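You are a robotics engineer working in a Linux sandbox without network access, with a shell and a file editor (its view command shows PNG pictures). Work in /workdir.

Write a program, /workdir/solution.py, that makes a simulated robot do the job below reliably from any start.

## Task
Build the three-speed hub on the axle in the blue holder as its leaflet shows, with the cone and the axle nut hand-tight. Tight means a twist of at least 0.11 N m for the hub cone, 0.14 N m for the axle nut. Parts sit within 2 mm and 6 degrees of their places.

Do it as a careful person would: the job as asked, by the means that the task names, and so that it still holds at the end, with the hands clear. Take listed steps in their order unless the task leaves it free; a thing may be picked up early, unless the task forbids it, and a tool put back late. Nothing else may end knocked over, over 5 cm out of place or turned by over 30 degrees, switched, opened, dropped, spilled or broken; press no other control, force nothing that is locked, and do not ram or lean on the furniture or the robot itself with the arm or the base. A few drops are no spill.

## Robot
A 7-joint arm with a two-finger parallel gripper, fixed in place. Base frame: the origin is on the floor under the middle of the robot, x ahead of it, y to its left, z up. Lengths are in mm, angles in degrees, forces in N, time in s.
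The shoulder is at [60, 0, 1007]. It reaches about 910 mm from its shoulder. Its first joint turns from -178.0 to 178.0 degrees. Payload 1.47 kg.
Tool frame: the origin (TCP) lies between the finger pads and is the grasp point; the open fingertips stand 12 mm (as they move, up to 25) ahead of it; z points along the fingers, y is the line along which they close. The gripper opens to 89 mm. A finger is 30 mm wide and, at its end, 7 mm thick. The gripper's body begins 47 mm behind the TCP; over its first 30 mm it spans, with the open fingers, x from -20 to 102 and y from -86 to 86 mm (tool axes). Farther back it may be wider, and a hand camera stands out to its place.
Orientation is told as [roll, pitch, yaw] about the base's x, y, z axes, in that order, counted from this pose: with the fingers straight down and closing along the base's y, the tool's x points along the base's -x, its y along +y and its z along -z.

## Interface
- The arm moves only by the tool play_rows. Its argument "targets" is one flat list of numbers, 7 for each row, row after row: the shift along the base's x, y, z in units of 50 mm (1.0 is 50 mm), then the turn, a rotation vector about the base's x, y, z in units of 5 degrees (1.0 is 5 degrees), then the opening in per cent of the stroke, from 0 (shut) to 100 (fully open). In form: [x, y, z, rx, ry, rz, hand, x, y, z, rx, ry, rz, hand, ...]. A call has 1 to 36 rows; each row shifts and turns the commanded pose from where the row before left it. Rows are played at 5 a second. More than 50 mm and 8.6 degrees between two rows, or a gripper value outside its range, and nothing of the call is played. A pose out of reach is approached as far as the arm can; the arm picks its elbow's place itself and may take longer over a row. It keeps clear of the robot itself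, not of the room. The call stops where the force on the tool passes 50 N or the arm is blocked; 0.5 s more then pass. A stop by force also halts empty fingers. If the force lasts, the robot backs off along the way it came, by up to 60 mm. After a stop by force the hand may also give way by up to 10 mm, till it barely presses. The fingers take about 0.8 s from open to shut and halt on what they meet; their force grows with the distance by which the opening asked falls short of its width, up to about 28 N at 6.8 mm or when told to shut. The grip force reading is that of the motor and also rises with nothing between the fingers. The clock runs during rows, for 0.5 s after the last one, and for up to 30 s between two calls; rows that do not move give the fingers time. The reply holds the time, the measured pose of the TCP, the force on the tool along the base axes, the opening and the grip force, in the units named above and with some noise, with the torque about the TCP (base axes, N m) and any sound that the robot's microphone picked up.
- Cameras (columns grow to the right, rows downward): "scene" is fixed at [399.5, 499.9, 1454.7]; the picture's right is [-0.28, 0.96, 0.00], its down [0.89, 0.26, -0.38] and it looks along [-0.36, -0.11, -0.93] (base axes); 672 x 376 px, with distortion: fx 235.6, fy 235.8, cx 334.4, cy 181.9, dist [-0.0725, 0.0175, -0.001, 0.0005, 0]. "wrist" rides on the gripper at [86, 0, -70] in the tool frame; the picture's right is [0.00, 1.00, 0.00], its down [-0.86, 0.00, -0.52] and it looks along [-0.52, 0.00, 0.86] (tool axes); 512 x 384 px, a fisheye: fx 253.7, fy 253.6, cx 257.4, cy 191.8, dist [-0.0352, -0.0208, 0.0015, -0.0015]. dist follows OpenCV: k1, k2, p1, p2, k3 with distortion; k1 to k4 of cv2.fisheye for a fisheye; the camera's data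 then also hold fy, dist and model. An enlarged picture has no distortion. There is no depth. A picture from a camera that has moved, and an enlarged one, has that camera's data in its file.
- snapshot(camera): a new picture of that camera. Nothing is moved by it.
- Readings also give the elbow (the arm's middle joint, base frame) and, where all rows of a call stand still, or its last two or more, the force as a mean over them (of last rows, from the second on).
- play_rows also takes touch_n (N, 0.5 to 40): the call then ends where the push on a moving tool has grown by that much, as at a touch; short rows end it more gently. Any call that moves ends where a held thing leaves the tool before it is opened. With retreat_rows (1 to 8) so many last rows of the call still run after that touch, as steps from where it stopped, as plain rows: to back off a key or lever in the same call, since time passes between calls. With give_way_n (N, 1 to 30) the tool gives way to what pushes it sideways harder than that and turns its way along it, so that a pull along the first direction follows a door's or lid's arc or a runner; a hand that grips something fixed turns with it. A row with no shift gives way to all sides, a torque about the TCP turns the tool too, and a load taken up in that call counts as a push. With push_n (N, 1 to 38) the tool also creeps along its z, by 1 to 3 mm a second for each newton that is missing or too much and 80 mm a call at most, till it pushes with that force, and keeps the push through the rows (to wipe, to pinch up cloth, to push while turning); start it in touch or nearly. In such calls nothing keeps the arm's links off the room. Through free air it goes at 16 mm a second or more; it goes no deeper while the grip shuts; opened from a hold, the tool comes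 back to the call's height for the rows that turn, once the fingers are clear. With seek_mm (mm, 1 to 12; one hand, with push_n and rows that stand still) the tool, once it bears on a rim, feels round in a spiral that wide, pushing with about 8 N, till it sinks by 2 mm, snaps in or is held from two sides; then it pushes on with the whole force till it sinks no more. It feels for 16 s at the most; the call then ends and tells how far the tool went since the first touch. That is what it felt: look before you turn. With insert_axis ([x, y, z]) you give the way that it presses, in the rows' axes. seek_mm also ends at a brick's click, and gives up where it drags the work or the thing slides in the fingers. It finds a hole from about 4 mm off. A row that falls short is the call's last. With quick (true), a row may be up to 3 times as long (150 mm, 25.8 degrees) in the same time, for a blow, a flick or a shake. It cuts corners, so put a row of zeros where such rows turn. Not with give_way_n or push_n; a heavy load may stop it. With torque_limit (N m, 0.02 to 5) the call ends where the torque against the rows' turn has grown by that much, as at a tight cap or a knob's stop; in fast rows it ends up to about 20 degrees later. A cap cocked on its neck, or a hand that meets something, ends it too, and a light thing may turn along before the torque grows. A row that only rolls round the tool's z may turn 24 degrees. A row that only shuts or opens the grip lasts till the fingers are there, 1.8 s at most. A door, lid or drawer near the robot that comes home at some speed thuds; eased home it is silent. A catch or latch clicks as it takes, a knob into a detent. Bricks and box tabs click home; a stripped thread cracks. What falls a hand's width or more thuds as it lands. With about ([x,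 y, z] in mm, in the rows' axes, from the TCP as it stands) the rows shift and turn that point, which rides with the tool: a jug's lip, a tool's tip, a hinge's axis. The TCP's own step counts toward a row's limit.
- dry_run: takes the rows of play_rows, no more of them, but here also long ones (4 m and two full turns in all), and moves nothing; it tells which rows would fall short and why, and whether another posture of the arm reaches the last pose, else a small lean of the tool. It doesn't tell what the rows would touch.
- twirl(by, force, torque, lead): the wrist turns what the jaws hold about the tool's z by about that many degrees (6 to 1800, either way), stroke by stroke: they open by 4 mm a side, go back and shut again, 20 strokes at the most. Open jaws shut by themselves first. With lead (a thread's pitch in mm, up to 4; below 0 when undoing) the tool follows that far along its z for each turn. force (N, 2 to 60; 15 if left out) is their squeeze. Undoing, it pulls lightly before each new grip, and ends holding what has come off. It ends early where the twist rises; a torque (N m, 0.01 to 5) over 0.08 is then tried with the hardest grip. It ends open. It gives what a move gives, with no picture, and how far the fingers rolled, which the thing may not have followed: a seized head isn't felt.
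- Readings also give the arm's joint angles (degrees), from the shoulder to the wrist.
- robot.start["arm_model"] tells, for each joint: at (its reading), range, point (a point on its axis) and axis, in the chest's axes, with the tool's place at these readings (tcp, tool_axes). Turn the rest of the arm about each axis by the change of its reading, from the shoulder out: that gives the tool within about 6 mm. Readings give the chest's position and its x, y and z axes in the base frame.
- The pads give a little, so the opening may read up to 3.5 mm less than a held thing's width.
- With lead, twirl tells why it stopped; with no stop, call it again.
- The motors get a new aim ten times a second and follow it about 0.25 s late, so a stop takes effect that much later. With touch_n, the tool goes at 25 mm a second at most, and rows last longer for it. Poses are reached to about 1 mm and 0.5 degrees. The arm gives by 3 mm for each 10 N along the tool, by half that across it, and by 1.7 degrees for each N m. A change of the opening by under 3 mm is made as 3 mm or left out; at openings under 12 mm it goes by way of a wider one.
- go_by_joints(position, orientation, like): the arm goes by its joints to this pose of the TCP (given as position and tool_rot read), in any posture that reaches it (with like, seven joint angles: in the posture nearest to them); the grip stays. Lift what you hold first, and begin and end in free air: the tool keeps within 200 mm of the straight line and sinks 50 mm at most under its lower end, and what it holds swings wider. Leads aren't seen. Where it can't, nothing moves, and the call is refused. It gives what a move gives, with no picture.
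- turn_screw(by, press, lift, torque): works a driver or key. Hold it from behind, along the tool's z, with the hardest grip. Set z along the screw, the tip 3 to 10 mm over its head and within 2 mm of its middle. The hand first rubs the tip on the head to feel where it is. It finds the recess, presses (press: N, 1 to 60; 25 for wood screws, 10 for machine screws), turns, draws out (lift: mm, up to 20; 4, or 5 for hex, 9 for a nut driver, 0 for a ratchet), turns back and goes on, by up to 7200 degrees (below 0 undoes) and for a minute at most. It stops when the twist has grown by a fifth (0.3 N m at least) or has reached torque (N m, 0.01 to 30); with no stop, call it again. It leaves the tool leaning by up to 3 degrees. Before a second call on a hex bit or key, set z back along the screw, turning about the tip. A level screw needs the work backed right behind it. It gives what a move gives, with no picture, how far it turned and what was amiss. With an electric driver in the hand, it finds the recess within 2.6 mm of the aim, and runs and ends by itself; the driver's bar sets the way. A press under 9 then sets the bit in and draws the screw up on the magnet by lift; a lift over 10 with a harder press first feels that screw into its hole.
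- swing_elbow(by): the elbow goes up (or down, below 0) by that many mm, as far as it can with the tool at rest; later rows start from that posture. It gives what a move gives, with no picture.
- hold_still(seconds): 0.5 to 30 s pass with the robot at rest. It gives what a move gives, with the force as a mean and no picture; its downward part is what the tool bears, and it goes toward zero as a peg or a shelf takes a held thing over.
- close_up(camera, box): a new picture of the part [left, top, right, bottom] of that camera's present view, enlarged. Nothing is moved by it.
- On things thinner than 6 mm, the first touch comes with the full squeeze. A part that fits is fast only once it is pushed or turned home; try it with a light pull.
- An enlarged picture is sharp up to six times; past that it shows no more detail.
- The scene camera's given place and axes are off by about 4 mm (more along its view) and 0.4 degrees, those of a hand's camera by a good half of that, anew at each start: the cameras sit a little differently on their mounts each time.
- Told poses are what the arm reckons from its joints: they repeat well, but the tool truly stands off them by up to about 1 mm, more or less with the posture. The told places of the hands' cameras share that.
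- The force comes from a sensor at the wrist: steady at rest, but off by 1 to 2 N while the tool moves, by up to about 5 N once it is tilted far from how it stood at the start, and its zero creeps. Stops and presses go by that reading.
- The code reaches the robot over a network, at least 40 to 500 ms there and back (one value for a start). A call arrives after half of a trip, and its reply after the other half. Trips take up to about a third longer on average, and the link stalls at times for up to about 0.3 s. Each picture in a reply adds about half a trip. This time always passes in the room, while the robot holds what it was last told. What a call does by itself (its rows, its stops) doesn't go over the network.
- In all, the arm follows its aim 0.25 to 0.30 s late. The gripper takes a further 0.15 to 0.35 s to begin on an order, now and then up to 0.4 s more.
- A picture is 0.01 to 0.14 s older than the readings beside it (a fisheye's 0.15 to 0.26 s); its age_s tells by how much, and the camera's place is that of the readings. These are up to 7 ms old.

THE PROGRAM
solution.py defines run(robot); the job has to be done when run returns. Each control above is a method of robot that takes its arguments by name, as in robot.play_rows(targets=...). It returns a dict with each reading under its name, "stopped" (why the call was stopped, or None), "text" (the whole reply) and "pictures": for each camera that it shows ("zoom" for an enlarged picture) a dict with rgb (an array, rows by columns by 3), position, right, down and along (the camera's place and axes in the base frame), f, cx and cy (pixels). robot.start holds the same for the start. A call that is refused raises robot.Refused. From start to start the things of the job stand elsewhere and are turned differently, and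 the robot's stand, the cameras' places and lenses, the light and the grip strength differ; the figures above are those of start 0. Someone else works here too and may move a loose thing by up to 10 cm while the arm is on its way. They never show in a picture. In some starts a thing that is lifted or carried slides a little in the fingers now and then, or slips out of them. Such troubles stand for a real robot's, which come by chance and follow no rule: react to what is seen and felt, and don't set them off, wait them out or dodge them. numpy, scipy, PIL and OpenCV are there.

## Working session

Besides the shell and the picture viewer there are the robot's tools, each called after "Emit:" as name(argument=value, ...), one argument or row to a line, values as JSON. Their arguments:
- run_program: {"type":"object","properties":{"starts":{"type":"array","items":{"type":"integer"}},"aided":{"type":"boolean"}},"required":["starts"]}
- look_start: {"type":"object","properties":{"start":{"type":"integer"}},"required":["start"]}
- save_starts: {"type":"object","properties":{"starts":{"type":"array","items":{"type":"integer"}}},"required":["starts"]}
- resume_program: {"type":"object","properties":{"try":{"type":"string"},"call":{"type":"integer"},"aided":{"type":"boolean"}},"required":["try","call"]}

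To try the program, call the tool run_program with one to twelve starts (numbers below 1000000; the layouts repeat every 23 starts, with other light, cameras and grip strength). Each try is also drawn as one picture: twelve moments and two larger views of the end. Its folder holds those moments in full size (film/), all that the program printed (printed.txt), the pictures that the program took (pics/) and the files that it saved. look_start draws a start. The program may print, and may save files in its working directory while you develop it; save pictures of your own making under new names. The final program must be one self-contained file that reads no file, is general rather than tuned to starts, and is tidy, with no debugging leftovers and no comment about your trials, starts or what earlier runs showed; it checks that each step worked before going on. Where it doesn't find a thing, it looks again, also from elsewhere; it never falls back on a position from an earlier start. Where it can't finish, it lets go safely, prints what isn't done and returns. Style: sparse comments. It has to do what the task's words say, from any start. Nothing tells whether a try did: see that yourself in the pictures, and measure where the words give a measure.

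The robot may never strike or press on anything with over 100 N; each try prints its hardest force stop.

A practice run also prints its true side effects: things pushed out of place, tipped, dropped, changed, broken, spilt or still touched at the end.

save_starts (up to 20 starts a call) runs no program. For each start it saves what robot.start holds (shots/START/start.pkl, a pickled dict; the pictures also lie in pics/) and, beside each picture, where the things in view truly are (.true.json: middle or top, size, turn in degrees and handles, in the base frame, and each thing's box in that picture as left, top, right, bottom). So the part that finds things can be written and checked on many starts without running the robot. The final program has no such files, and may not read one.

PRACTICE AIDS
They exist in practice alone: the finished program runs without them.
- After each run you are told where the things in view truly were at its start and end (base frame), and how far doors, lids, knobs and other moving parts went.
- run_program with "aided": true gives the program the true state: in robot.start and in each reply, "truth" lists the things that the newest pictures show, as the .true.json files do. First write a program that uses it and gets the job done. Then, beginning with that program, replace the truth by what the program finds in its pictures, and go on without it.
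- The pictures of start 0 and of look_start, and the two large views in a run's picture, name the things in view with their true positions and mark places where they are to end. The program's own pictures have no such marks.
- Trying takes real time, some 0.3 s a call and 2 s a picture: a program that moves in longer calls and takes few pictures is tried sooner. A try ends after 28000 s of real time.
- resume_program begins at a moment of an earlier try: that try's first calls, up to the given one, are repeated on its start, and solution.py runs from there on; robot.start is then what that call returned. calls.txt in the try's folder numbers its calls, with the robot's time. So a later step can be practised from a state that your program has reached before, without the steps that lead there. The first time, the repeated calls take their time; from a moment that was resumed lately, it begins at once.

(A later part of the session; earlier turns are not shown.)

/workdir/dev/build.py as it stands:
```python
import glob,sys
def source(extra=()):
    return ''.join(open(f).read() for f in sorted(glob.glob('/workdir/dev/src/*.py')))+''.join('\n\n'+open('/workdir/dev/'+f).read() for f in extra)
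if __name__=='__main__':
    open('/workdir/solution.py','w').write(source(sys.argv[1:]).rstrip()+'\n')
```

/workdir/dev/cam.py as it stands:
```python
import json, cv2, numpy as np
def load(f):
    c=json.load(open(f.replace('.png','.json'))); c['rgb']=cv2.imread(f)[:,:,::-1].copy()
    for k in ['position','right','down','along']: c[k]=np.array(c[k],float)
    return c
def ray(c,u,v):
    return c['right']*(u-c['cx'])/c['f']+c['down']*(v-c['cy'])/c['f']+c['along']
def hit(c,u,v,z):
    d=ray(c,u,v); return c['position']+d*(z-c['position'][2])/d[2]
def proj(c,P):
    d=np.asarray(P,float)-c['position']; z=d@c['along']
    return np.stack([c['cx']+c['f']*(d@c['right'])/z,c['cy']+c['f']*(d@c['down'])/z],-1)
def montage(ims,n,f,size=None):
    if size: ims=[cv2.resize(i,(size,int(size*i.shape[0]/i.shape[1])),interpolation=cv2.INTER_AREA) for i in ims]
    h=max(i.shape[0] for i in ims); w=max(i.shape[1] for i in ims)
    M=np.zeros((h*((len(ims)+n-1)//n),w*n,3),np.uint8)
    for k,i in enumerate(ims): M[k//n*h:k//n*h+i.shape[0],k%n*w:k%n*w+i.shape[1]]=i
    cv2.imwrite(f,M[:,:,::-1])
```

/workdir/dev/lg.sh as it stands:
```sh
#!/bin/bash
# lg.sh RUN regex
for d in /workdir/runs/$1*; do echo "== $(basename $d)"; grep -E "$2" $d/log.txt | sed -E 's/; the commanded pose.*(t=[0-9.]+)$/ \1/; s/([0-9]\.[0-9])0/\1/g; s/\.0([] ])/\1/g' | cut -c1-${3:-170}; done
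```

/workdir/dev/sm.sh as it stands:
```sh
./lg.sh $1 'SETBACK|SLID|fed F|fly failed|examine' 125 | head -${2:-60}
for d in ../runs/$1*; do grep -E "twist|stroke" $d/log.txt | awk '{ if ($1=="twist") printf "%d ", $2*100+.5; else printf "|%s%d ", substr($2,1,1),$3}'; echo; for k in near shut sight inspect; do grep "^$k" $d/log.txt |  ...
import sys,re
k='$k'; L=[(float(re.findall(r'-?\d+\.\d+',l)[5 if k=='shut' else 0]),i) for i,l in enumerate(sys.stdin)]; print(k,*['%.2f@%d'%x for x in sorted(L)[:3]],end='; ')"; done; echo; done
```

Emit:
run_program(
  starts=[46,47,48,49,50,51,52,53,54,55,56,57],
)

```text
start 46: the program ran to its end; ended at 1330 s after 709 calls; force stops 0; side effects: none; picture: runs/044_start46/film.png
truly, at the start (base frame, mm): small ball cage middle [417.0, 605.0, 761.0], turned -98.0 degrees; sprocket driver middle [525.0, 671.0, 753.0], turned -114.0 degrees; large ball cage middle [590.0, 570.0, 743.0], turned 91.0 degrees; ball ring middle [690.0, 380.0, 747.0], turned -100.0 degrees; sliding clutch middle [676.0, 510.0, 744.0], turned 27.0 degrees; planet carrier middle [575.0, 460.0, 751.0], turned -56.0 degrees; sun gear middle [648.0, 456.0, 744.0], turned -156.0 degrees; planet gear middle [408.0, 304.0, 744.0], turned 134.0 degrees; planet gear middle [408.0, 340.0, 744.0], turned 180.0 degrees; gear ring middle [538.0, 196.0, 746.0], turned 117.0 degrees; carrier cover middle [491.0, 359.0, 745.0], turned -55.0 degrees; thrust washer middle [405.0, 514.0, 760.0], turned -98.0 degrees; hub shell middle [654.0, 87.0, 774.0], turned -158.0 degrees; small ball cage middle [411.0, 560.0, 761.0], turned -98.0 degrees; lock washer middle [399.0, 469.0, 760.0], turned -98.0 degrees; hub cone middle [472.0,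 296.0, 747.0], turned 66.0 degrees
truly, at the end (base frame, mm): sprocket driver middle [590.0, 335.0, 795.0], turned -139.0 degrees; hub shell middle [590.0, 336.0, 835.0], turned -134.0 degrees; small ball cage middle [590.0, 336.0, 862.0], turned -126.0 degrees; lock washer middle [589.0, 336.0, 878.0], turned -124.0 degrees; hub cone middle [590.0, 335.0, 869.0], turned 42.0 degrees; axle nut middle [590.0, 335.0, 883.0], turned 24.0 degrees; hub leaflet middle [841.0, 324.0, 873.0], turned -89.0 degrees; long peg board middle [408.0, 537.0, 751.0], turned -98.0 degrees
sprocket driver: the part slipped from the fingers
planet carrier: the part is not where it was
The hub cone stands a twist of 0.19 N m.
lock washer: the part does not go on
axle nut: the part slipped from the fingers
The axle nut stands a twist of 0.30 N m.
The hub is built; the cone and the axle nut are tight.

start 47: the program ran to its end; ended at 1262 s after 593 calls; force stops 0; side effects: none; picture: runs/044_start47/film.png
truly, at the start (base frame, mm): small ball cage middle [78.0, 549.0, 761.0], turned -39.0 degrees; sprocket driver middle [231.0, 378.0, 753.0], turned 40.0 degrees; large ball cage middle [51.0, 646.0, 743.0], turned 80.0 degrees; ball ring middle [235.0, 559.0, 747.0], turned -147.0 degrees; clutch sleeve middle [469.0, 485.0, 745.0], turned 87.0 degrees; sliding clutch middle [284.0, 655.0, 744.0], turned -100.0 degrees; planet carrier middle [254.0, 762.0, 751.0], turned -47.0 degrees; planet gear middle [426.0, 527.0, 744.0], turned 49.0 degrees; planet gear middle [482.0, 306.0, 744.0], turned -8.0 degrees; planet gear middle [412.0, 425.0, 744.0], turned 84.0 degrees; gear ring middle [371.0, 269.0, 746.0], turned -155.0 degrees; carrier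 cover middle [454.0, 366.0, 745.0], turned 34.0 degrees; thrust washer middle [149.0, 491.0, 760.0], turned -39.0 degrees; hub shell middle [596.0, 339.0, 774.0], turned 119.0 degrees; small ball cage middle [114.0, 520.0, 761.0], turned -39.0 degrees; lock washer middle [185.0, 462.0, 760.0], turned -39.0 degrees
truly, at the end (base frame, mm): sprocket driver middle [357.0, 478.0, 795.0], turned 30.0 degrees; hub shell middle [356.0, 477.0, 835.0], turned 145.0 degrees; small ball cage middle [357.0, 477.0, 862.0], turned -85.0 degrees; lock washer middle [357.0, 478.0, 878.0], turned -109.0 degrees; hub cone middle [357.0, 477.0, 869.0], turned 109.0 degrees; axle nut middle [357.0, 477.0, 883.0], turned 176.0 degrees; hub leaflet middle [548.0, 651.0, 873.0], turned -44.0 degrees; long peg board middle [132.0, 506.0, 751.0], turned -39.0 degrees
planet gear: the part has shifted in the fingers
The hub cone stands a twist of 0.18 N m.
The axle nut stands a twist of 0.27 N m.
The hub is built; the cone and the axle nut are tight.

start 48: the program ran to its end; ended at 1188 s after 572 calls; force stops 0; side effects: none; picture: runs/044_start48/film.png
truly, at the start (base frame, mm): small ball cage middle [452.0, 82.0, 761.0], turned -53.0 degrees; sprocket driver middle [536.0, 136.0, 753.0], turned -114.0 degrees; large ball cage middle [346.0, 198.0, 743.0], turned 92.0 degrees; ball ring middle [688.0, 164.0, 747.0], turned 110.0 degrees; clutch sleeve middle [661.0, 311.0, 745.0], turned 132.0 degrees; sliding clutch middle [608.0, 76.0, 744.0], turned -109.0 degrees; planet carrier middle [597.0, 230.0, 751.0], turned -129.0 degrees; sun gear middle [460.0, 214.0, 744.0], turned 169.0 degrees; planet gear middle [645.0, 10.0, 744.0],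 turned -71.0 degrees; planet gear middle [808.0, 15.0, 744.0], turned -119.0 degrees; gear ring middle [779.0, -51.0, 746.0], turned 2.0 degrees; carrier cover middle [720.0, -108.0, 745.0], turned 40.0 degrees; thrust washer middle [508.0, 9.0, 760.0], turned -53.0 degrees; hub shell middle [848.0, -160.0, 774.0], turned -118.0 degrees; small ball cage middle [480.0, 45.0, 761.0], turned -53.0 degrees; lock washer middle [536.0, -28.0, 760.0], turned -53.0 degrees
truly, at the end (base frame, mm): sprocket driver middle [711.0, 53.0, 795.0], turned -127.0 degrees; ball ring middle [711.0, 53.0, 799.0], turned 88.0 degrees; hub shell middle [710.0, 53.0, 835.0], turned -101.0 degrees; small ball cage middle [710.0, 53.0, 862.0], turned -36.0 degrees; lock washer middle [710.0, 53.0, 878.0], turned -114.0 degrees; hub cone middle [711.0, 53.0, 869.0], turned 25.0 degrees; axle nut middle [711.0, 53.0, 883.0], turned 61.0 degrees; hub leaflet middle [915.0, 212.0, 873.0], turned -45.0 degrees; long peg board middle [494.0, 27.0, 751.0], turned -52.0 degrees
ball ring: the part is not where it was
The hub cone stands a twist of 0.17 N m.
The axle nut stands a twist of 0.24 N m.
The hub is built; the cone and the axle nut are tight.

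start 49: the program ran to its end; ended at 1101 s after 543 calls; force stops 0; side effects: none; picture: runs/044_start49/film.png
truly, at the start (base frame, mm): small ball cage middle [442.0, 428.0, 761.0], turned -92.0 degrees; sprocket driver middle [560.0, 537.0, 753.0], turned -176.0 degrees; large ball cage middle [487.0, 217.0, 743.0], turned 39.0 degrees; ball ring middle [617.0, 320.0, 747.0], turned 108.0 degrees; clutch sleeve middle [548.0, 386.0, 745.0], turned 175.0 degrees; sliding clutch middle [702.0, 375.0, 744.0], turned -112.0 degrees; planet carrier middle [693.0, 453.0, 751.0], turned 1.0 degrees; sun gear middle [506.0, 383.0, 744.0], turned 22.0 degrees; planet gear middle [446.0, 26.0, 744.0], turned 152.0 degrees; planet gear middle [529.0, -18.0, 744.0], turned -179.0 degrees; gear ring middle [600.0, 58.0, 746.0], turned -39.0 degrees; carrier cover middle [695.0, 225.0, 745.0], turned -67.0 degrees; thrust washer middle [439.0, 336.0, 760.0], turned -92.0 degrees; hub shell middle [453.0, 100.0, 774.0], turned -25.0 degrees; small ball cage middle [440.0, 382.0, 761.0], turned -92.0 degrees; lock washer middle [437.0, 290.0, 760.0], turned -92.0 degrees
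truly, at the end (base frame, mm): sprocket driver middle [590.0, 186.0, 795.0], turned 153.0 degrees; hub shell middle [590.0, 186.0, 835.0], turned -20.0 degrees; small ball cage middle [590.0, 186.0, 862.0], turned -127.0 degrees; lock washer middle [590.0, 186.0, 878.0], turned -139.0 degrees; hub cone middle [590.0, 185.0, 869.0], turned -100.0 degrees; axle nut middle [590.0, 185.0, 883.0], turned 135.0 degrees; hub leaflet middle [839.0, 185.0, 873.0], turned -90.0 degrees; long peg board middle [440.0, 359.0, 751.0], turned -92.0 degrees
sliding clutch: the part is not where it was
planet carrier: the part slipped from the fingers
The hub cone stands a twist of 0.22 N m.
The axle nut stands a twist of 0.28 N m.
The hub is built; the cone and the axle nut are tight.

start 50: the program ran to its end; ended at 1466 s after 584 calls; force stops 0; side effects: none; picture: runs/044_start50/film.png
truly, at the start (base frame, mm): small ball cage middle [45.0, 554.0, 761.0], turned -46.0 degrees; sprocket driver middle [239.0, 766.0, 753.0], turned 48.0 degrees; large ball cage middle [113.0, 720.0, 743.0], turned 104.0 degrees; ball ring middle [384.0, 352.0, 747.0], turned -158.0 degrees; sliding clutch middle [231.0, 550.0, 744.0], turned -9.0 degrees; planet carrier middle [207.0, 654.0, 751.0], turned 53.0 degrees; planet gear middle [429.0, 525.0, 744.0], turned -112.0 degrees; planet gear middle [513.0, 209.0, 744.0], turned 151.0 degrees; gear ring middle [300.0, 420.0, 746.0], turned -175.0 degrees; carrier cover middle [682.0, 415.0, 745.0], turned -73.0 degrees; thrust washer middle [109.0, 488.0, 760.0], turned -46.0 degrees; hub shell middle [480.0, 429.0, 774.0], turned -85.0 degrees; small ball cage middle [77.0, 521.0, 761.0], turned -46.0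 degrees; hub cone middle [204.0, 406.0, 747.0], turned 46.0 degrees; axle nut middle [599.0, 351.0, 744.0], turned 42.0 degrees; long peg board middle [93.0, 504.0, 751.0], turned -46.0 degrees
truly, at the end (base frame, mm): sprocket driver middle [357.0, 477.0, 795.0], turned 31.0 degrees; hub shell middle [357.0, 477.0, 835.0], turned -73.0 degrees; small ball cage middle [357.0, 477.0, 862.0], turned -87.0 degrees; lock washer middle [357.0, 478.0, 878.0], turned 89.0 degrees; hub cone middle [357.0, 477.0, 869.0], turned 33.0 degrees; axle nut middle [357.0, 477.0, 883.0], turned 54.0 degrees; hub leaflet middle [531.0, 637.0, 873.0], turned -46.0 degrees; long peg board middle [93.0, 504.0, 751.0], turned -46.0 degrees
large ball cage: the part is not where it was
planet gear: the part has shifted in the fingers
The hub cone stands a twist of 0.18 N m.
The axle nut stands a twist of 0.21 N m.
The hub is built; the cone and the axle nut are tight.

start 51: the program ran to its end; ended at 1171 s after 546 calls; force stops 0; side effects: none; picture: runs/044_start51/film.png
truly, at the start (base frame, mm): small ball cage middle [419.0, 461.0, 761.0], turned -84.0 degrees; sprocket driver middle [536.0, 410.0, 753.0], turned 12.0 degrees; large ball cage middle [468.0, 58.0, 743.0], turned -73.0 degrees; ball ring middle [665.0, 101.0, 747.0], turned 16.0 degrees; clutch sleeve middle [662.0, 270.0, 745.0], turned -84.0 degrees; sliding clutch middle [608.0, 276.0, 744.0], turned 41.0 degrees; planet carrier middle [770.0, 485.0, 751.0], turned 178.0 degrees; sun gear middle [528.0, 306.0, 744.0], turned -108.0 degrees; planet gear middle [438.0, 252.0, 744.0], turned -14.0 degrees; planet gear middle [671.0, 233.0, 744.0], turned 137.0 degrees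; planet gear middle [397.0, 1.0, 744.0], turned 118.0 degrees; gear ring middle [559.0, -71.0, 746.0], turned 71.0 degrees; carrier cover middle [393.0, 116.0, 745.0], turned -51.0 degrees; thrust washer middle [428.0, 369.0, 760.0], turned -84.0 degrees; hub shell middle [669.0, -45.0, 774.0], turned -70.0 degrees; small ball cage middle [423.0, 415.0, 761.0], turned -84.0 degrees
truly, at the end (base frame, mm): sprocket driver middle [590.0, 185.0, 795.0], turned -8.0 degrees; ball ring middle [590.0, 184.0, 799.0], turned 36.0 degrees; hub shell middle [590.0, 185.0, 835.0], turned -47.0 degrees; small ball cage middle [590.0, 185.0, 862.0], turned -123.0 degrees; lock washer middle [591.0, 185.0, 878.0], turned -164.0 degrees; hub cone middle [590.0, 185.0, 869.0], turned 141.0 degrees; axle nut middle [590.0, 185.0, 883.0], turned -161.0 degrees; hub leaflet middle [834.0, 167.0, 873.0], turned -91.0 degrees; long peg board middle [426.0, 391.0, 751.0], turned -84.0 degrees
clutch sleeve: the part is not where it was
The hub cone stands a twist of 0.19 N m.
The axle nut stands a twist of 0.23 N m.
The hub is built; the cone and the axle nut are tight.

start 52: the program ran to its end; ended at 1136 s after 528 calls; force stops 0; side effects: none; picture: runs/044_start52/film.png
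truly, at the start (base frame, mm): small ball cage middle [362.0, 403.0, 761.0], turned -94.0 degrees; sprocket driver middle [494.0, 493.0, 753.0], turned 12.0 degrees; large ball cage middle [386.0, 193.0, 743.0], turned -82.0 degrees; ball ring middle [539.0, 315.0, 747.0], turned 139.0 degrees; sliding clutch middle [636.0, 466.0, 744.0], turned -93.0 degrees; planet carrier middle [385.0, 478.0, 751.0], turned 64.0 degrees; sun gear middle [619.0, 271.0, 744.0], turned -4.0 degrees; gear ring middle [468.0, -28.0, 746.0], turned 75.0 degrees; carrier cover middle [408.0, 103.0, 745.0], turned -130.0 degrees; thrust washer middle [355.0, 311.0, 760.0], turned -94.0 degrees; hub shell middle [576.0, -72.0, 774.0], turned -136.0 degrees; small ball cage middle [358.0, 357.0, 761.0], turned -94.0 degrees; lock washer middle [351.0, 265.0, 760.0], turned -94.0 degrees; hub cone middle [400.0, 33.0, 747.0], turned -132.0 degrees; axle nut middle [338.0, -54.0, 744.0], turned -178.0 degrees; long peg board middle [357.0, 334.0, 751.0], turned -94.0 degrees
truly, at the end (base frame, mm): sprocket driver middle [540.0, 185.0, 795.0], turned -16.0 degrees; hub shell middle [539.0, 186.0, 835.0], turned -107.0 degrees; small ball cage middle [539.0, 185.0, 862.0], turned -124.0 degrees; lock washer middle [539.0, 185.0, 878.0], turned -134.0 degrees; hub cone middle [540.0, 185.0, 869.0], turned -116.0 degrees; axle nut middle [540.0, 185.0, 883.0], turned -166.0 degrees; hub leaflet middle [769.0, 227.0, 873.0], turned -90.0 degrees; long peg board middle [357.0, 334.0, 751.0], turned -94.0 degrees
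The hub cone stands a twist of 0.17 N m.
The axle nut stands a twist of 0.28 N m.
The hub is built; the cone and the axle nut are tight.

start 53: the program ran to its end; ended at 1289 s after 598 calls; force stops 0; side effects: none; picture: runs/044_start53/film.png
truly, at the start (base frame, mm): small ball cage middle [437.0, 609.0, 761.0], turned -90.0 degrees; sprocket driver middle [537.0, 472.0, 753.0], turned 154.0 degrees; large ball cage middle [429.0, 364.0, 743.0], turned 116.0 degrees; ball ring middle [646.0, 591.0, 747.0], turned 137.0 degrees; clutch sleeve middle [533.0, 217.0, 745.0], turned -2.0 degrees; sliding clutch middle [551.0, 142.0, 744.0], turned -79.0 degrees; planet carrier middle [549.0, 684.0, 751.0], turned -118.0 degrees; sun gear middle [435.0, 693.0, 744.0], turned -169.0 degrees; planet gear middle [528.0, 250.0, 744.0], turned -78.0 degrees; gear ring middle [632.0, 411.0, 746.0], turned -179.0 degrees; carrier cover middle [669.0, 327.0, 745.0], turned 58.0 degrees; thrust washer middle [437.0, 517.0, 760.0], turned -90.0 degrees; hub shell middle [456.0, 142.0, 774.0], turned 173.0 degrees; small ball cage middle [437.0, 563.0, 761.0], turned -90.0 degrees; lock washer middle [437.0, 471.0, 760.0], turned -90.0 degrees; hub cone middle [399.0, 224.0, 747.0], turned 115.0 degrees
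truly, at the end (base frame, mm): sprocket driver middle [590.0, 335.0, 795.0], turned 143.0 degrees; hub shell middle [589.0, 335.0, 835.0], turned -175.0 degrees; small ball cage middle [589.0, 335.0, 862.0], turned -114.0 degrees; lock washer middle [590.0, 335.0, 878.0], turned -132.0 degrees; hub cone middle [590.0, 335.0, 869.0], turned 114.0 degrees; axle nut middle [590.0, 335.0, 883.0], turned 90.0 degrees; hub leaflet middle [830.0, 345.0, 873.0], turned -95.0 degrees; long peg board middle [437.0, 540.0, 751.0], turned -90.0 degrees
The hub cone stands a twist of 0.20 N m.
axle nut: the part has shifted in the fingers
The axle nut stands a twist of 0.23 N m.
The hub is built; the cone and the axle nut are tight.

start 54: the program ran to its end; ended at 1072 s after 534 calls; force stops 0; side effects: none; picture: runs/044_start54/film.png
truly, at the start (base frame, mm): small ball cage middle [567.0, 42.0, 761.0], turned -134.0 degrees; sprocket driver middle [673.0, -35.0, 753.0], turned 176.0 degrees; large ball cage middle [361.0, -144.0, 743.0], turned -117.0 degrees; ball ring middle [626.0, -279.0, 747.0], turned 137.0 degrees; clutch sleeve middle [871.0, -143.0, 745.0], turned 88.0 degrees; sliding clutch middle [704.0, 68.0, 744.0], turned 140.0 degrees; planet carrier middle [774.0, -103.0, 751.0], turned 136.0 degrees; sun gear middle [541.0, -63.0, 744.0], turned 35.0 degrees; planet gear middle [333.0, -392.0, 744.0], turned -141.0 degrees; planet gear middle [395.0, -227.0, 744.0], turned -142.0 degrees; planet gear middle [309.0, -323.0, 744.0], turned 35.0 degrees; gear ring middle [264.0, -373.0, 746.0], turned -104.0 degrees; carrier cover middle [445.0, -182.0, 745.0], turned -179.0 degrees; thrust washer middle [503.0,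 -24.0, 760.0], turned -134.0 degrees; hub shell middle [403.0, -426.0, 774.0], turned 13.0 degrees; small ball cage middle [535.0, 9.0, 761.0], turned -134.0 degrees
truly, at the end (base frame, mm): sprocket driver middle [513.0, -251.0, 795.0], turned 151.0 degrees; ball ring middle [513.0, -251.0, 799.0], turned 154.0 degrees; hub shell middle [513.0, -251.0, 835.0], turned 36.0 degrees; small ball cage middle [512.0, -252.0, 862.0], turned -174.0 degrees; lock washer middle [513.0, -251.0, 878.0], turned 170.0 degrees; hub cone middle [513.0, -251.0, 869.0], turned 109.0 degrees; axle nut middle [513.0, -251.0, 883.0], turned -86.0 degrees; hub leaflet middle [701.0, -429.0, 873.0], turned -136.0 degrees; long peg board middle [519.0, -8.0, 751.0], turned -134.0 degrees
The hub cone stands a twist of 0.19 N m.
The axle nut stands a twist of 0.23 N m.
The hub is built; the cone and the axle nut are tight.

start 55: the program ran to its end; ended at 1442 s after 642 calls; force stops 0; side effects: none; picture: runs/044_start55/film.png
truly, at the start (base frame, mm): small ball cage middle [579.0, 46.0, 761.0], turned -135.0 degrees; sprocket driver middle [759.0, -41.0, 753.0], turned -153.0 degrees; large ball cage middle [580.0, -104.0, 743.0], turned -173.0 degrees; ball ring middle [700.0, 138.0, 747.0], turned -5.0 degrees; clutch sleeve middle [492.0, -165.0, 745.0], turned -105.0 degrees; sliding clutch middle [582.0, -306.0, 744.0], turned -120.0 degrees; planet carrier middle [844.0, -106.0, 751.0], turned 169.0 degrees; sun gear middle [741.0, 52.0, 744.0], turned 146.0 degrees; planet gear middle [441.0, -173.0, 744.0], turned 164.0 degrees; planet gear middle [420.0, -201.0, 744.0], turned 75.0 degrees; gear ring middle [341.0, -230.0, 746.0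], turned 65.0 degrees; carrier cover middle [666.0, -239.0, 745.0], turned 81.0 degrees; thrust washer middle [514.0, -20.0, 760.0], turned -135.0 degrees; hub shell middle [368.0, -377.0, 774.0], turned -162.0 degrees; small ball cage middle [547.0, 13.0, 761.0], turned -135.0 degrees; lock washer middle [482.0, -52.0, 760.0], turned -135.0 degrees
truly, at the end (base frame, mm): sprocket driver middle [548.0, -215.0, 795.0], turned -177.0 degrees; ball ring middle [548.0, -216.0, 799.0], turned -31.0 degrees; hub shell middle [547.0, -216.0, 835.0], turned -135.0 degrees; small ball cage middle [548.0, -216.0, 862.0], turned -169.0 degrees; lock washer middle [548.0, -216.0, 878.0], turned 142.0 degrees; hub cone middle [548.0, -216.0, 869.0], turned 142.0 degrees; axle nut middle [548.0, -216.0, 883.0], turned 88.0 degrees; hub leaflet middle [735.0, -389.0, 873.0], turned -135.0 degrees; long peg board middle [531.0, -3.0, 751.0], turned -135.0 degrees
planet carrier: the part slipped from the fingers
gear ring: the part has shifted in the fingers
gear ring: the part slipped from the fingers
The hub cone stands a twist of 0.18 N m.
The axle nut stands a twist of 0.27 N m.
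The hub is built; the cone and the axle nut are tight.

start 56: the program ran to its end; ended at 1205 s after 558 calls; force stops 0; side effects: none; picture: runs/044_start56/film.png
truly, at the start (base frame, mm): small ball cage middle [616.0, 97.0, 761.0], turned -135.0 degrees; sprocket driver middle [672.0, -214.0, 753.0], turned 76.0 degrees; large ball cage middle [663.0, -31.0, 743.0], turned 26.0 degrees; ball ring middle [783.0, -37.0, 747.0], turned 42.0 degrees; clutch sleeve middle [786.0, 65.0, 745.0], turned -74.0 degrees; sliding clutch middle [589.0, -323.0, 744.0], turned -98.0 degrees; planet carrier middle [742.0, 113.0, 751.0], turned 132.0 degrees; sun gear middle [483.0, -155.0, 744.0], turned 6.0 degrees; planet gear middle [208.0, -305.0, 744.0], turned -79.0 degrees; planet gear middle [469.0, -98.0, 744.0], turned 69.0 degrees; planet gear middle [523.0, -141.0, 744.0], turned -73.0 degrees; gear ring middle [422.0, -132.0, 746.0], turned -115.0 degrees; carrier cover middle [734.0, -131.0, 745.0], turned -26.0 degrees; thrust washer middle [551.0, 33.0, 760.0], turned -135.0 degrees; hub shell middle [383.0, -269.0, 774.0], turned -146.0 degrees; small ball cage middle [584.0, 65.0, 761.0], turned -135.0 degrees
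truly, at the end (base frame, mm): sprocket driver middle [548.0, -216.0, 795.0], turned 74.0 degrees; ball ring middle [548.0, -216.0, 799.0], turned 5.0 degrees; hub shell middle [548.0, -215.0, 835.0], turned -130.0 degrees; small ball cage middle [548.0, -216.0, 862.0], turned -166.0 degrees; lock washer middle [548.0, -216.0, 878.0], turned 77.0 degrees; hub cone middle [548.0, -216.0, 869.0], turned -173.0 degrees; axle nut middle [548.0, -216.0, 883.0], turned 33.0 degrees; hub leaflet middle [746.0, -384.0, 873.0], turned -135.0 degrees; long peg board middle [567.0, 49.0, 751.0], turned -135.0 degrees
ball ring: the part slipped from the fingers
sliding clutch: the part has shifted in the fingers
planet carrier: the part slipped from the fingers
The hub cone stands a twist of 0.18 N m.
The axle nut stands a twist of 0.24 N m.
The hub is built; the cone and the axle nut are tight.

start 57: the program ran to its end; ended at 1185 s after 603 calls; force stops 0; side effects: none; picture: runs/044_start57/film.png
truly, at the start (base frame, mm): small ball cage middle [447.0, 406.0, 761.0], turned -75.0 degrees; sprocket driver middle [434.0, 510.0, 753.0], turned 92.0 degrees; large ball cage middle [704.0, 514.0, 743.0], turned -80.0 degrees; ball ring middle [575.0, 364.0, 747.0], turned -112.0 degrees; sliding clutch middle [455.0, 116.0, 744.0], turned 76.0 degrees; planet carrier middle [679.0, 373.0, 751.0], turned 131.0 degrees; planet gear middle [443.0, 31.0, 744.0], turned -155.0 degrees; planet gear middle [567.0, -36.0, 744.0], turned 24.0 degrees; gear ring middle [684.0, 213.0, 746.0], turned 80.0 degrees; carrier cover middle [547.0, 80.0, 745.0], turned -57.0 degrees; hub shell middle [673.0, -76.0, 774.0], turned 158.0 degrees; small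 ball cage middle [459.0, 362.0, 761.0], turned -75.0 degrees; hub cone middle [599.0, 6.0, 747.0], turned 10.0 degrees; axle nut middle [651.0, 123.0, 744.0], turned 47.0 degrees; long peg board middle [465.0, 340.0, 751.0], turned -75.0 degrees
truly, at the end (base frame, mm): sprocket driver middle [590.0, 185.0, 795.0], turned 64.0 degrees; ball ring middle [590.0, 185.0, 799.0], turned -138.0 degrees; hub shell middle [591.0, 185.0, 835.0], turned -175.0 degrees; small ball cage middle [591.0, 185.0, 862.0], turned -128.0 degrees; lock washer middle [590.0, 185.0, 878.0], turned -128.0 degrees; hub cone middle [590.0, 185.0, 869.0], turned 15.0 degrees; axle nut middle [590.0, 185.0, 883.0], turned 12.0 degrees; hub leaflet middle [839.0, 185.0, 873.0], turned -90.0 degrees; long peg board middle [465.0, 340.0, 751.0], turned -75.0 degrees
sprocket driver: the part is not where it was
The hub cone stands a twist of 0.17 N m.
The axle nut stands a twist of 0.23 N m.
The hub is built; the cone and the axle nut are tight.
```

```bash
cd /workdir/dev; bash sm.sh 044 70
```

```text
== 044_start46
SETBACK the part slipped from the fingers [-94.23 168.02 54.1] 25.9 None t=148.9
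examine [491.85 506.25 753.5] [491.99 507.1 740.4 18.14 0 0]
SETBACK the part is not where it was [-11.8 126.21 62.6] 74 None t=417.9
examine [569.81 530.67 744.4] [571.96 530.23 740.4 65.2 0 0]
SLID 0.47 [-2.54 0.14 2.86] [0.16 -1.5 0.53] planet gear 0.43 [0.28 0.06 -0]
SLID 0.63 [-0.24 -0.08 1.66] [0 2.93 -3.5] lock washer 0.41 [1.6 -0.13 -0]
fed False [-1.31 -1.1 148.33] [-1.29 -1] 12.04 [0.5 -0.4 0.2] t 997.5
fed False [-0.51 0.16 148.66] [-1.26 -0.41] 12.37 [0.6 -0.3 0.6] t 1017.3
fed False [-1.79 -1.31 147.27] [-1.15 -0.91] 10.98 [0.3 -0.8 0.6] t 1038.9
SETBACK the part does not go on [0.05 -0.45 184.7] 19.6 None t=1040.3
SETBACK the part slipped from the fingers [-78.9 -61.04 94.8] 4.8 stopped in row 7: the held thing left the tool t=1093.9
examine [471.81 256.6 744.27] [472.16 257.62 740.4 49.26 0 0]
== 044_start47
SLID 0.47 [-2.01 0.04 2.27] [-0.21 -0.14 0.29] planet gear 0.34 [0.29 0.06 -0]
SETBACK the part has shifted in the fingers [-31.33 -45.8 190.91] 13.6 None t=485.7
== 044_start48
SETBACK the part is not where it was [-24.25 114.45 66.9] 82.1 None t=202.8
examine [599.05 144.39 748.1] [599.17 144.45 740.6 0 0 0]
== 044_start49
SETBACK the part is not where it was [112.23 190.24 68.44] 58.1 None t=296.3
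examine [609.32 392.92 748.2] [605.21 393.44 740.4 68.31 0 0]
SETBACK the part slipped from the fingers [25.32 235.49 44.1] 38.1 stopped in row 6: the held thing left the tool t=355.2
examine [650.98 435.24 751.27] [650.88 435.04 740.4 28.48 0 0]
SLID 0.41 [-1.7 -0.35 1.83] [-0.37 -0.31 0.94] planet gear 0.39 [0.13 -0.13 0]
== 044_start50
SETBACK the part is not where it was [-242.59 242.9 66.76] 68 None t=221.0
examine [58 703.22 742.48] [58 702.79 740.5 0 0 0]
SLID 0.46 [-2.05 0.03 2.44] [0.01 -0.7 0.24] planet gear 0.43 [0.32 -0.01 -0]
SLID 0.28 [-8.81 2.61 0.22] [1.57 2.59 -3.12] planet gear 0.2 [-8.62 2.81 0.01]
SETBACK the part has shifted in the fingers [-57.28 -3.81 191.82] 13.7 None t=576.5
SLID 0.36 [-2.94 0.29 3.72] [-0.03 -0.58 -0.36] planet gear 0.31 [0.58 0.27 0]
== 044_start51
SETBACK the part is not where it was [72.49 83.42 66.22] 39.2 None t=261.8
examine [718.9 335.79 746] [718.71 336.22 740.5 0 0 0]
== 044_start52
SLID 0.37 [-2.98 -0.3 3.49] [0.07 -2.25 1.16] planet gear 0.35 [0.77 -0.21 0]
== 044_start53
SLID 0.39 [-3.22 0.08 2.67] [0.02 -1.33 0.41] planet gear 0.37 [-0.45 0.07 0]
SLID 0.61 [-1.28 0.14 1.53] [-0.1 -1.45 1.67] axle nut 0.47 [0.01 -0.24 -0]
SETBACK the part has shifted in the fingers [-58.34 -17.94 189.04] 16.8 None t=1037.6
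== 044_start54
SLID 0.39 [-2.78 0.12 2.71] [0.13 -0.53 1.41] planet gear 0.37 [0.05 0.18 -0]
== 044_start55
SETBACK the part slipped from the fingers [298.12 107.84 40.3] 37.6 stopped in row 2: the held thing left the tool t=387.5
examine [845.55 -105.09 749.88] [845.25 -105.31 739 78.68 0 0]
SLID 0.39 [-3.01 0.25 2.97] [0.03 0.14 0.34] planet gear 0.35 [-0.12 0.26 0]
SLID 0.51 [-0.3 0.39 4.97] [0 0.15 1.29] gear ring 0.33 [3.99 1.2 -0.01]
SETBACK the part has shifted in the fingers [-67.79 29.69 188.52] 50 None t=665.7
SETBACK the part slipped from the fingers [-110.88 15.58 87.2] 38 stopped in row 6: the held thing left the tool t=691.9
examine [421.15 -203.74 744.8] [420.91 -203.78 739 0.67 0 0]
SLID 0.56 [-0.81 0 3.28] [0 1.46 2.53] lock washer 0.52 [2.28 0.08 -0.01]
fed False [-1.9 0.19 146.57] [-1.66 0.2] 10.27 [0.5 -0.4 -0.6] t 1102.8
fed False [0.15 -0.1 146.85] [-0.5 0.35] 10.55 [0.6 -0.9 -0.1] t 1124.1
== 044_start56
SETBACK the part slipped from the fingers [70.3 126.49 44.7] 45.1 stopped in row 7: the held thing left the tool t=218.8
examine [692.3 -64.25 752.5] [693.11 -63.55 740.5 0 0 0]
SLID 0.54 [-2.9 -0.23 4.53] [-0.58 2.89 2.21] sliding clutch 0.46 [1.6 0.16 -0]
SETBACK the part has shifted in the fingers [-61.23 27.19 188.39] 34 None t=358.1
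SETBACK the part slipped from the fingers [0.31 0.19 184.4] 45.5 None t=427.8
SLID 0.61 [-1.73 0.24 -0.79] [0 1.06 3.4] thrust washer 0.5 [-2.08 0.22 -0]
== 044_start57
SETBACK the part is not where it was [-154.62 325.38 77.46] 53.6 None t=116.5
examine [357.4 499.34 743.2] None
examine [491.11 527.62 743.2] [520.19 554.75 740.2 11.07 0 0]
SLID 0.47 [-0.96 -0.24 1.22] [-0.07 0.19 0.31] planet gear 0.45 [0.2 -0.18 -0]
|F240 |F240 |F240 |F240 |T102 11 18 20 |T15 20 6 14 21 |T19 |F240 |F240 |F240 |F240 |F240 |F240 |F240 |F240 |T220 9 9 10 13 14 19 16 20 20 22 |T49 27 32 |T9 
near 0.01@11 0.40@19 0.43@17; shut 0.32@18 0.43@16 0.47@3; sight 0.35@11 0.41@17 0.43@8; inspect 0.35@7 0.37@8 0.43@20; 
|F239 |F240 |F240 |F240 |T103 14 12 17 18 |T19 19 17 |T9 |F239 |F239 |F240 |F240 |T182 0 1 1 1 1 |F25 |F240 |F240 |F239 |F239 |T17 10 10 14 18 13 14 17 26 |T39 26 27 |T9 
near 0.48@8 0.49@13 0.50@14; shut 0.39@14 0.42@9 0.44@1; sight 0.34@8 0.41@9 0.41@12; inspect 0.32@8 0.35@7 0.43@20; 
|F240 |F239 |F239 |F239 |T102 11 14 17 17 |T19 15 13 19 |T14 |F240 |F240 |F240 |F240 |F240 |F240 |F240 |F239 |T216 9 11 12 11 12 17 18 21 16 27 |T49 24 25 |T9 
near -0.01@3 0.47@14 0.47@15; shut 0.35@13 0.36@14 0.42@8; sight 0.43@11 0.48@7 0.49@1; inspect 0.36@9 0.40@8 0.40@20; 
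|F239 |F240 |F240 |F240 |T100 15 18 |T9 21 23 |T9 |F240 |F240 |F240 |F240 |F240 |F240 |F240 |F240 |T215 8 10 10 11 16 14 18 18 18 24 |T49 24 32 |T9 
near 0.01@6 0.44@15 0.48@13; shut 0.39@14 0.48@2 0.49@12; sight 0.39@10 0.43@11 0.47@7; inspect 0.35@7 0.36@8 0.37@9; 
|F239 |F239 |F240 |F240 |T101 14 14 18 |T14 13 17 18 |T14 |F239 |F239 |F240 |F240 |F240 |F239 |F239 |F239 |T231 6 13 12 16 19 19 23 |T34 22 20 |T9 
near 0.08@3 0.49@9 0.49@15; shut 0.29@14 0.41@15 0.48@2; sight 0.20@9 0.31@11 0.43@8; inspect 0.33@8 0.36@7 0.38@9; 
|F240 |F240 |F239 |F240 |T99 11 16 13 18 20 |T24 16 22 |T9 |F240 |F240 |F240 |F240 |F239 |F240 |F239 |F239 |T218 4 9 14 11 12 16 16 18 25 |T44 26 21 |T9 
near 0.02@4 0.49@11 0.52@10; shut 0.40@13 0.46@1 0.47@10; sight 0.44@8 0.46@11 0.47@7; inspect 0.36@8 0.37@7 0.43@10; 
|F240 |F240 |F239 |F240 |T100 11 16 17 |T14 16 18 |T9 |F240 |F240 |F239 |F239 |F240 |F239 |F239 |F240 |T216 9 14 8 12 12 16 20 17 21 20 29 |T54 24 32 |T9 
near 0.47@8 0.48@12 0.52@11; shut 0.39@12 0.41@8 0.47@1; sight 0.35@8 0.42@11 0.48@7; inspect 0.35@8 0.36@7 0.41@10; 
|F240 |F240 |F239 |F239 |T101 12 15 13 19 |T19 22 18 |T9 |F240 |F240 |F240 |F239 |F239 |F240 |F239 |F239 |T200 5 5 6 7 10 9 12 11 17 19 16 22 25 |T64 19 26 |T9 
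near 0.47@14 0.48@10 0.48@13; shut 0.36@14 0.40@9 0.46@1; sight 0.37@10 0.41@11 0.42@7; inspect 0.34@9 0.36@8 0.39@7; 
|F239 |F240 |F239 |F240 |T104 13 17 17 |T14 21 17 |T9 |F239 |F240 |F240 |F240 |F240 |F239 |F240 |F240 |T218 9 11 11 12 16 19 20 23 |T39 22 24 |T9 
near 0.50@13 0.52@8 0.53@7; shut 0.34@13 0.45@1 0.49@8; sight 0.37@8 0.39@11 0.48@7; inspect 0.34@8 0.35@7 0.44@10; 
|F240 |F239 |F240 |F239 |T103 12 15 11 12 10 16 17 |T34 19 18 |T9 |F240 |F239 |F239 |F239 |F240 |F240 |F240 |F240 |T216 9 6 9 3 9 15 21 19 17 23 23 |T54 20 33 |T9 
near 0.46@9 0.49@14 0.49@15; shut 0.40@14 0.40@15 0.42@16; sight 0.33@11 0.35@9 0.43@7; inspect 0.35@7 0.39@10 0.40@8; 
|F240 |F240 |F239 |F239 |T101 10 13 18 18 |T19 19 17 |T9 |F240 |F239 |F239 |F239 |F240 |F240 |F240 |T200 1 1 -1 1 1 |F24 |T235 11 11 9 14 15 17 21 18 30 |T44 22 20 |T9 
near 0.47@13 0.48@9 0.48@15; shut 0.38@15 0.44@13 0.48@21; sight 0.42@8 0.42@12 0.45@11; inspect 0.37@7 0.38@10 0.40@20; 
|F240 |F240 |F240 |F240 |T116 11 17 14 18 |T19 13 18 17 |T14 |T236 1 0 1 1 2 |F24 |F240 |F239 |F239 |T138 2 1 2 0 1 |F24 |T191 2 3 2 4 2 |F25 |F239 |F239 |F239 |T53 9 8 14 12 11 13 21 20 19 27 |T49 18 20 22 |T14 
near 0.02@1 0.47@11 0.49@9; shut 0.33@14 0.45@17 0.46@10; sight 0.39@11 0.42@10 0.45@8; inspect 0.35@7 0.36@8 0.40@9; 
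```

```bash
cd /workdir/dev; grep -v "  fallen" ../runs/044_start46/log.txt | sed -n '/STEP 17/,/^regrip/p' | cut -c1-150 | head -70
```

```text
STEP 17 lock washer t=966.4
near lock washer 0.69 [399.58 467.91 759.40 0.00 0.00 0.00] [35 32 22 100 -15 50 9]
down [-0.08 -0.11 -0.70] None [0.70 -0.20 0.40]
shut 19.60 28.00 [0.60 -0.20 0.40] 0.56 [-0.21 -0.25 21.74] t 977.60
sight 0.41 0.56 [1.60 -0.13 -0.00] 19.60 [20 21 16 96 -6 62 5]
SLID 0.63 [-0.24 -0.08 1.66] [0.00 2.93 -3.50] lock washer 0.41 [1.60 -0.13 -0.00]
tip 0.49 [-0.14 -0.10]
touch 8.68 -0.10 [-0.70 -0.60 3.10]
touch 8.68 0.00 [-0.80 -0.40 3.20]
touch 8.68 0.00 [-0.80 -0.40 3.20]
fed False [-1.31 -1.10 148.33] [-1.29 -1.00] 12.04 [0.50 -0.40 0.20] t 997.50
sight 0.62 0.63 [0.04 0.21 -0.00] 19.60 [21 25 15 89 -7 70 6]
tip 0.42 [0.11 0.13]
touch 8.68 0.00 [-0.90 -0.40 3.30]
touch 8.68 0.00 [-0.70 -0.40 3.30]
touch 8.68 0.00 [-0.70 -0.50 3.30]
fed False [-0.51 0.16 148.66] [-1.26 -0.41] 12.37 [0.60 -0.30 0.60] t 1017.30
sight 0.62 0.62 [-0.10 0.18 0.01] 19.60 [21 25 15 89 -6 70 5]
tip 0.39 [-0.01 -0.12]
touch 8.48 0.00 [-0.50 -0.70 3.20]
touch 8.58 0.00 [-0.80 -0.80 3.20]
touch 7.88 -0.10 [-1.20 -1.20 3.00]
touch 7.38 0.00 [-1.00 -1.30 2.90]
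fed False [-1.79 -1.31 147.27] [-1.15 -0.91] 10.98 [0.30 -0.80 0.60] t 1038.90
SETBACK the part does not go on [0.05 -0.45 184.70] 19.60 None t=1040.3
set down [481.89 439.80 766.32] -4.61 -4.61 [0.61 0.20 0.28] [33 45 16 85 -14 55 8]
near lock washer 0.65 [482.76 440.38 740.40 -8.06 0.00 0.00] [30 32 16 106 -17 29 11]
down [0.40 0.24 0.71] None [0.20 -0.90 2.70]
shut 19.60 26.70 [0.20 -0.20 3.20] 0.63 [-15.06 0.04 24.84] t 1060.30
sight 0.65 0.63 [-0.47 0.02 -0.12] 19.60 [18 13 16 110 -5 42 5]
tip 0.58 [-0.63 -0.57]
touch 11.03 -1.90 [1.00 -2.40 0.60]
fed True [-0.25 -1.01 136.82] [-0.05 -0.63] 0.54 [0.80 -0.60 0.70] t 1075.80
inspect lock washer 0.64 0.78 [-0.65 -1.00 0.61 0.00 -0.94 0.18] []
STEP 18 axle nut t=1080.1
near axle nut 0.62 [376.43 240.78 740.40 40.68 0.00 0.00] [20 3 16 143 -1 33 27]
down [0.47 0.22 -0.19] None [0.70 -0.40 0.50]
shut 16.80 28.00 [0.60 -0.50 0.40] 0.58 [-0.68 -0.20 25.72] t 1090.70
SETBACK the part slipped from the fingers [-78.90 -61.04 94.80] 4.80 stopped in row 7: the held thing left the tool; the commanded pose is now the mea
examine [471.81 256.60 744.27] [472.16 257.62 740.40 49.26 0.00 0.00]
near axle nut 0.61 [471.65 256.47 740.40 48.98 0.00 0.00] [11 18 20 124 -9 39 -40]
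down [0.05 0.43 0.11] None [0.80 -0.70 0.60]
shut 16.80 28.40 [0.70 -0.80 0.50] 0.54 [-0.85 -0.17 25.49] t 1112.00
sight 0.57 0.54 [0.10 0.29 0.00] 16.80 [22 21 13 96 -5 63 5]
tip 0.55 [0.10 -0.33]
fed True [0.53 -0.98 145.46] [0.49 -0.67] 0.26 [0.80 -0.60 0.70] t 1126.40
inspect axle nut 0.64 1.00 [-0.29 -1.09 6.27 3.48 -0.54 1.21] []
regrip [-0.15 -0.64 0.11] 16.80 27.60 -0.02 -0.01 [0.40 -1.20 0.40]
```

```bash
cd /workdir/dev; cat x15.py ed.py lib.py | head -70; cat mc.py | head -40; grep -c coax ../runs/044*/log.txt; grep -v "  fallen" ../runs/044_start55/log.txt | sed -n '/STEP 17/,/STEP 18/p' | cut -c1-130; nproc
```

```text
from mt import *
import os; os.chdir('/tmp')
def restored(r,t):
    n=int(rundir(r).split('start')[-1]); s,a=state(r,t)
    class R: start=pickle.load(open(f'/workdir/shots/{n%23}/start.pkl','rb'))
    b=Builder(R); P=lambda p: p and Part(p[0],np.array(p[1]),p[2])
    b.__dict__.update(s); b.arm.__dict__.update(a); b.fixtures=np.float32(b.fixtures); b.loose=[P(p) for p in b.loose]; b.stack=[P(p) for p in b.stack]; b.held=P(b.held); return b
def view_at(r,t):
    return View(load(min(timed(r),key=lambda z:abs(z[0]-t))[1]),state(r)[1]['mount'])
if __name__=='__main__':
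    b=restored('033_start32',356); p=Part('planet carrier',vec(932.09,-153.34,740.4,79.3,0,0)); print(b.local(p.middle),b.fixtures[b.cells(p.middle)])
    for lean in (48,54,60,66):
        at,ax=grasp_pose(p,b.arm.outward(p.pose),lean,b.level); print(lean,b.arm.stretch(at,ax)-b.arm.span,b.headroom(b.heights(0),hand_points(58),at,ax))
    v=view_at('033_start27',569); b=restored('033_start27',569); s,p=match(v,SHAPES['gear ring'],vec(300.4,419.3,b.level,0,0,0),6); print(s,p)
    montage([overlay(v,[(SHAPES['gear ring'],p)],size=330),v.rgb[::-1,::-1].copy()]+[view_at('033_start32',t).rgb[::-1,::-1].copy() for t in (365,369,375)],5,'/tmp/a.png',330)
import glob
def sub(a,b,c=1):
    fs=[f for f in sorted(glob.glob('/workdir/dev/src/*.py')) if a in open(f).read()]
    assert len(fs)==1,(len(fs),a)
    s=open(fs[0]).read(); assert c!=1 or s.count(a)==1,('many',a); open(fs[0],'w').write(s.replace(a,b))
def between(a,z,b):
    fs=[f for f in sorted(glob.glob('/workdir/dev/src/*.py')) if a in open(f).read()]
    assert len(fs)==1,(len(fs),a)
    s=open(fs[0]).read(); i=s.index(a); j=s.index(z,i+len(a)) if z else len(s); open(fs[0],'w').write(s[:i]+b+s[j:])
import sys, glob, time, pickle, json
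sys.path.insert(0,'/workdir/dev')
from build import source
open('/tmp/sol_dev.py','w').write(source())
sys.path.insert(0,'/tmp')
sys.dont_write_bytecode=True
from sol_dev import *
from cam import load, montage
np.set_printoptions(precision=2,suppress=True,linewidth=160)
def overlay(view,items,crop=True,size=400,gain=1.0):
    P=[view.outline(s,p)[1] for s,p in items]; A=np.vstack(P)
    if crop and len(A):
        c=(A.min(0)+A.max(0))/2; h=(A.max(0)-A.min(0)).max()/2*1.12+4
    else: c=np.array(view.rgb.shape[1::-1])/2; h=c[0]
    k=size/(2*h); M=np.array([[k,0,size/2-k*c[0]],[0,k,size/2-k*c[1]]])
    im=cv2.warpAffine((255*(view.rgb/255.)**(1/gain)).astype('u1'),M,(size,size),flags=cv2.INTER_CUBIC)
    for px,col in zip(P,[(255,0,0),(0,255,255),(255,255,0),(255,0,255)]*20):
        for u,v in px@M[:,:2].T+M[:,2]: cv2.circle(im,(int(u*16),int(v*16)),10,col,-1,cv2.LINE_AA,4)
    return im[::-1,::-1].copy()
def label(im,t):
    cv2.putText(im,t,(3,14),cv2.FONT_HERSHEY_SIMPLEX,.45,(255,255,0),1,cv2.LINE_AA); return im
def close(V,sh,poses,sig):
    t=n=0
    for v,p in zip(V,poses):
        _,px,nr=v.outline(sh,p); sc=v.scale_at(p[:3]); g,w=v.nearest_edges(px,nr,max(2,2.5*sig*sc)); t+=(w*np.exp(-(g/sc/sig)**2)).sum(); n+=len(g)
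    return t/n
def descend(f,a,steps,fixed=()):
    a=np.array(a,float); b=f(a)
    for st in steps:
        for i in range(len(a)):
            if i in fixed: continue
            for sg in (1,-1):
                for _ in range(4):
                    c=a.copy(); c[i]+=sg*st; s=f(c)
                    if s>b: a,b=c,s
                    else: break
    return a,b
import re
def rundir(r): return sorted(glob.glob('/workdir/runs/'+r) or glob.glob('/workdir/runs/'+r+'*'))[-1]
def state(r,t=0):
    f=min(glob.glob(rundir(r)+'/state_*.pkl'),key=lambda f:abs(float(f[-11:-4])-t)); return pickle.load(open(f,'rb'))
def zooms(r): return sorted(glob.glob(rundir(r)+'/pics/*zoom.png'),key=lambda f:int(f.split('/')[-1].split('_')[0]))
def views(r,sl,m=None):
    m=state(r)[1]['mount'] if m is None else m
    return [View(load(f),m) for f in zooms(r)[sl]]
"""Monte Carlo: can a moved part still be grasped? mc.py layouts..."""
from data import *
import sol_dev as S, os
os.chdir('/tmp')
class R:
    class Refused(Exception): pass
for n in map(int,sys.argv[1:]):
    st=pickle.load(open(f'/workdir/shots/{n}/start.pkl','rb')); V,p=survey(n)
    rb=R(); rb.start=st; b=Builder(rb); b.axle=p[:3]; b.back=p[3]; b.level=p[2]; b.mat=mat_colour(V[1]); it=iter(V); b.overlook=lambda *a:next(it)
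    b.survey([x[0] for x in STEPS]); rng=np.random.default_rng(n); tot=0; bad=[]
    hub=[Part(name, np.r_[b.axle + seat * UP, 0, 0, 0]) for name, seat, _ in STEPS]
    for k,(name,_,_) in enumerate(STEPS):
        part=next(q for q in b.loose if q.name==name); b.stack=hub[:k]; home=part.pose.copy()
        if name in ('sprocket driver','planet carrier','clutch sleeve','ball ring','hub shell'):
            room=MAP_CELL*cv2.distanceTransform(np.uint8(b.heights(0,part)==0),cv2.DIST_L2,3)-part.shape.radius; c=0
            for _ in range(200):
                part.pose=home+np.r_[rng.uniform(50,100)*heading(rng.uniform(0,360)),0,0,0]
                if room[b.cells(part.middle)]<8: continue
                tot+=1; c+=1
                if not (b.plan_grasp(part,[0]) or b.plan_grasp(part,ANY_LEAN)): bad.append('%s r%.0f ax%.0f room%.0f'%(name.split()[-1],apart(part.pose,b.arm.shoulder),apart(part.pose,b.axle),room[b.cells(part.middle)]))
                if c==6: break
        b.loose.remove(part)
    print(n,tot,len(bad),'; '.join(bad),flush=True)
../runs/044_start46/log.txt:0
../runs/044_start47/log.txt:0
../runs/044_start48/log.txt:0
../runs/044_start49/log.txt:0
../runs/044_start50/log.txt:0
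../runs/044_start51/log.txt:0
../runs/044_start52/log.txt:0
../runs/044_start53/log.txt:0
../runs/044_start54/log.txt:0
../runs/044_start55/log.txt:0
../runs/044_start56/log.txt:0
../runs/044_start57/log.txt:0
STEP 17 lock washer t=1061.8
near lock washer 0.69 [481.40 -51.91 758.00 0.00 0.00 0.00] [-1 5 -5 137 0 37 -20]
down [0.20 -0.19 0.30] None [0.70 -0.80 -0.80]
shut 19.90 27.80 [1.00 -0.90 -0.70] 0.56 [-0.49 0.13 21.90] t 1074.70
sight 0.52 0.56 [2.28 0.08 -0.01] 19.60 [-9 3 -14 120 1 56 0]
SLID 0.56 [-0.81 0.00 3.28] [0.00 1.46 2.53] lock washer 0.52 [2.28 0.08 -0.01]
tip 0.60 [-0.17 -0.01]
touch 9.61 0.00 [-0.90 0.30 3.50]
touch 9.51 0.00 [-0.70 -0.90 3.00]
touch 9.31 -0.10 [-1.00 0.40 3.50]
touch 9.01 0.00 [-2.30 2.10 3.40]
fed False [-1.90 0.19 146.57] [-1.66 0.20] 10.27 [0.50 -0.40 -0.60] t 1102.80
sight 0.58 0.56 [0.27 0.24 0.01] 19.60 [-9 1 -14 122 0 53 0]
tip 0.61 [-0.12 -0.22]
touch 9.41 -0.10 [0.90 0.40 2.90]
touch 9.11 0.00 [-0.20 -0.40 2.70]
touch 9.01 -0.10 [-1.10 0.80 3.60]
fed False [0.15 -0.10 146.85] [-0.50 0.35] 10.55 [0.60 -0.90 -0.10] t 1124.10
sight 0.57 0.58 [-0.09 -0.10 -0.00] 19.60 [-9 1 -14 123 0 52 0]
tip 0.63 [0.09 0.03]
touch 8.82 0.00 [-1.00 0.40 3.60]
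touch 8.62 -0.10 [-1.50 0.70 3.30]
touch 8.32 -0.10 [-1.40 0.50 3.30]
touch 8.12 -2.50 [-1.30 -0.20 -0.10]
fed True [-2.06 0.96 138.40] [-1.46 0.59] 2.10 [0.10 -0.60 -0.60] t 1152.90
inspect lock washer 0.65 0.82 [0.93 -0.06 0.72 0.00 -0.38 0.17] []
STEP 18 axle nut t=1157.6
2
```

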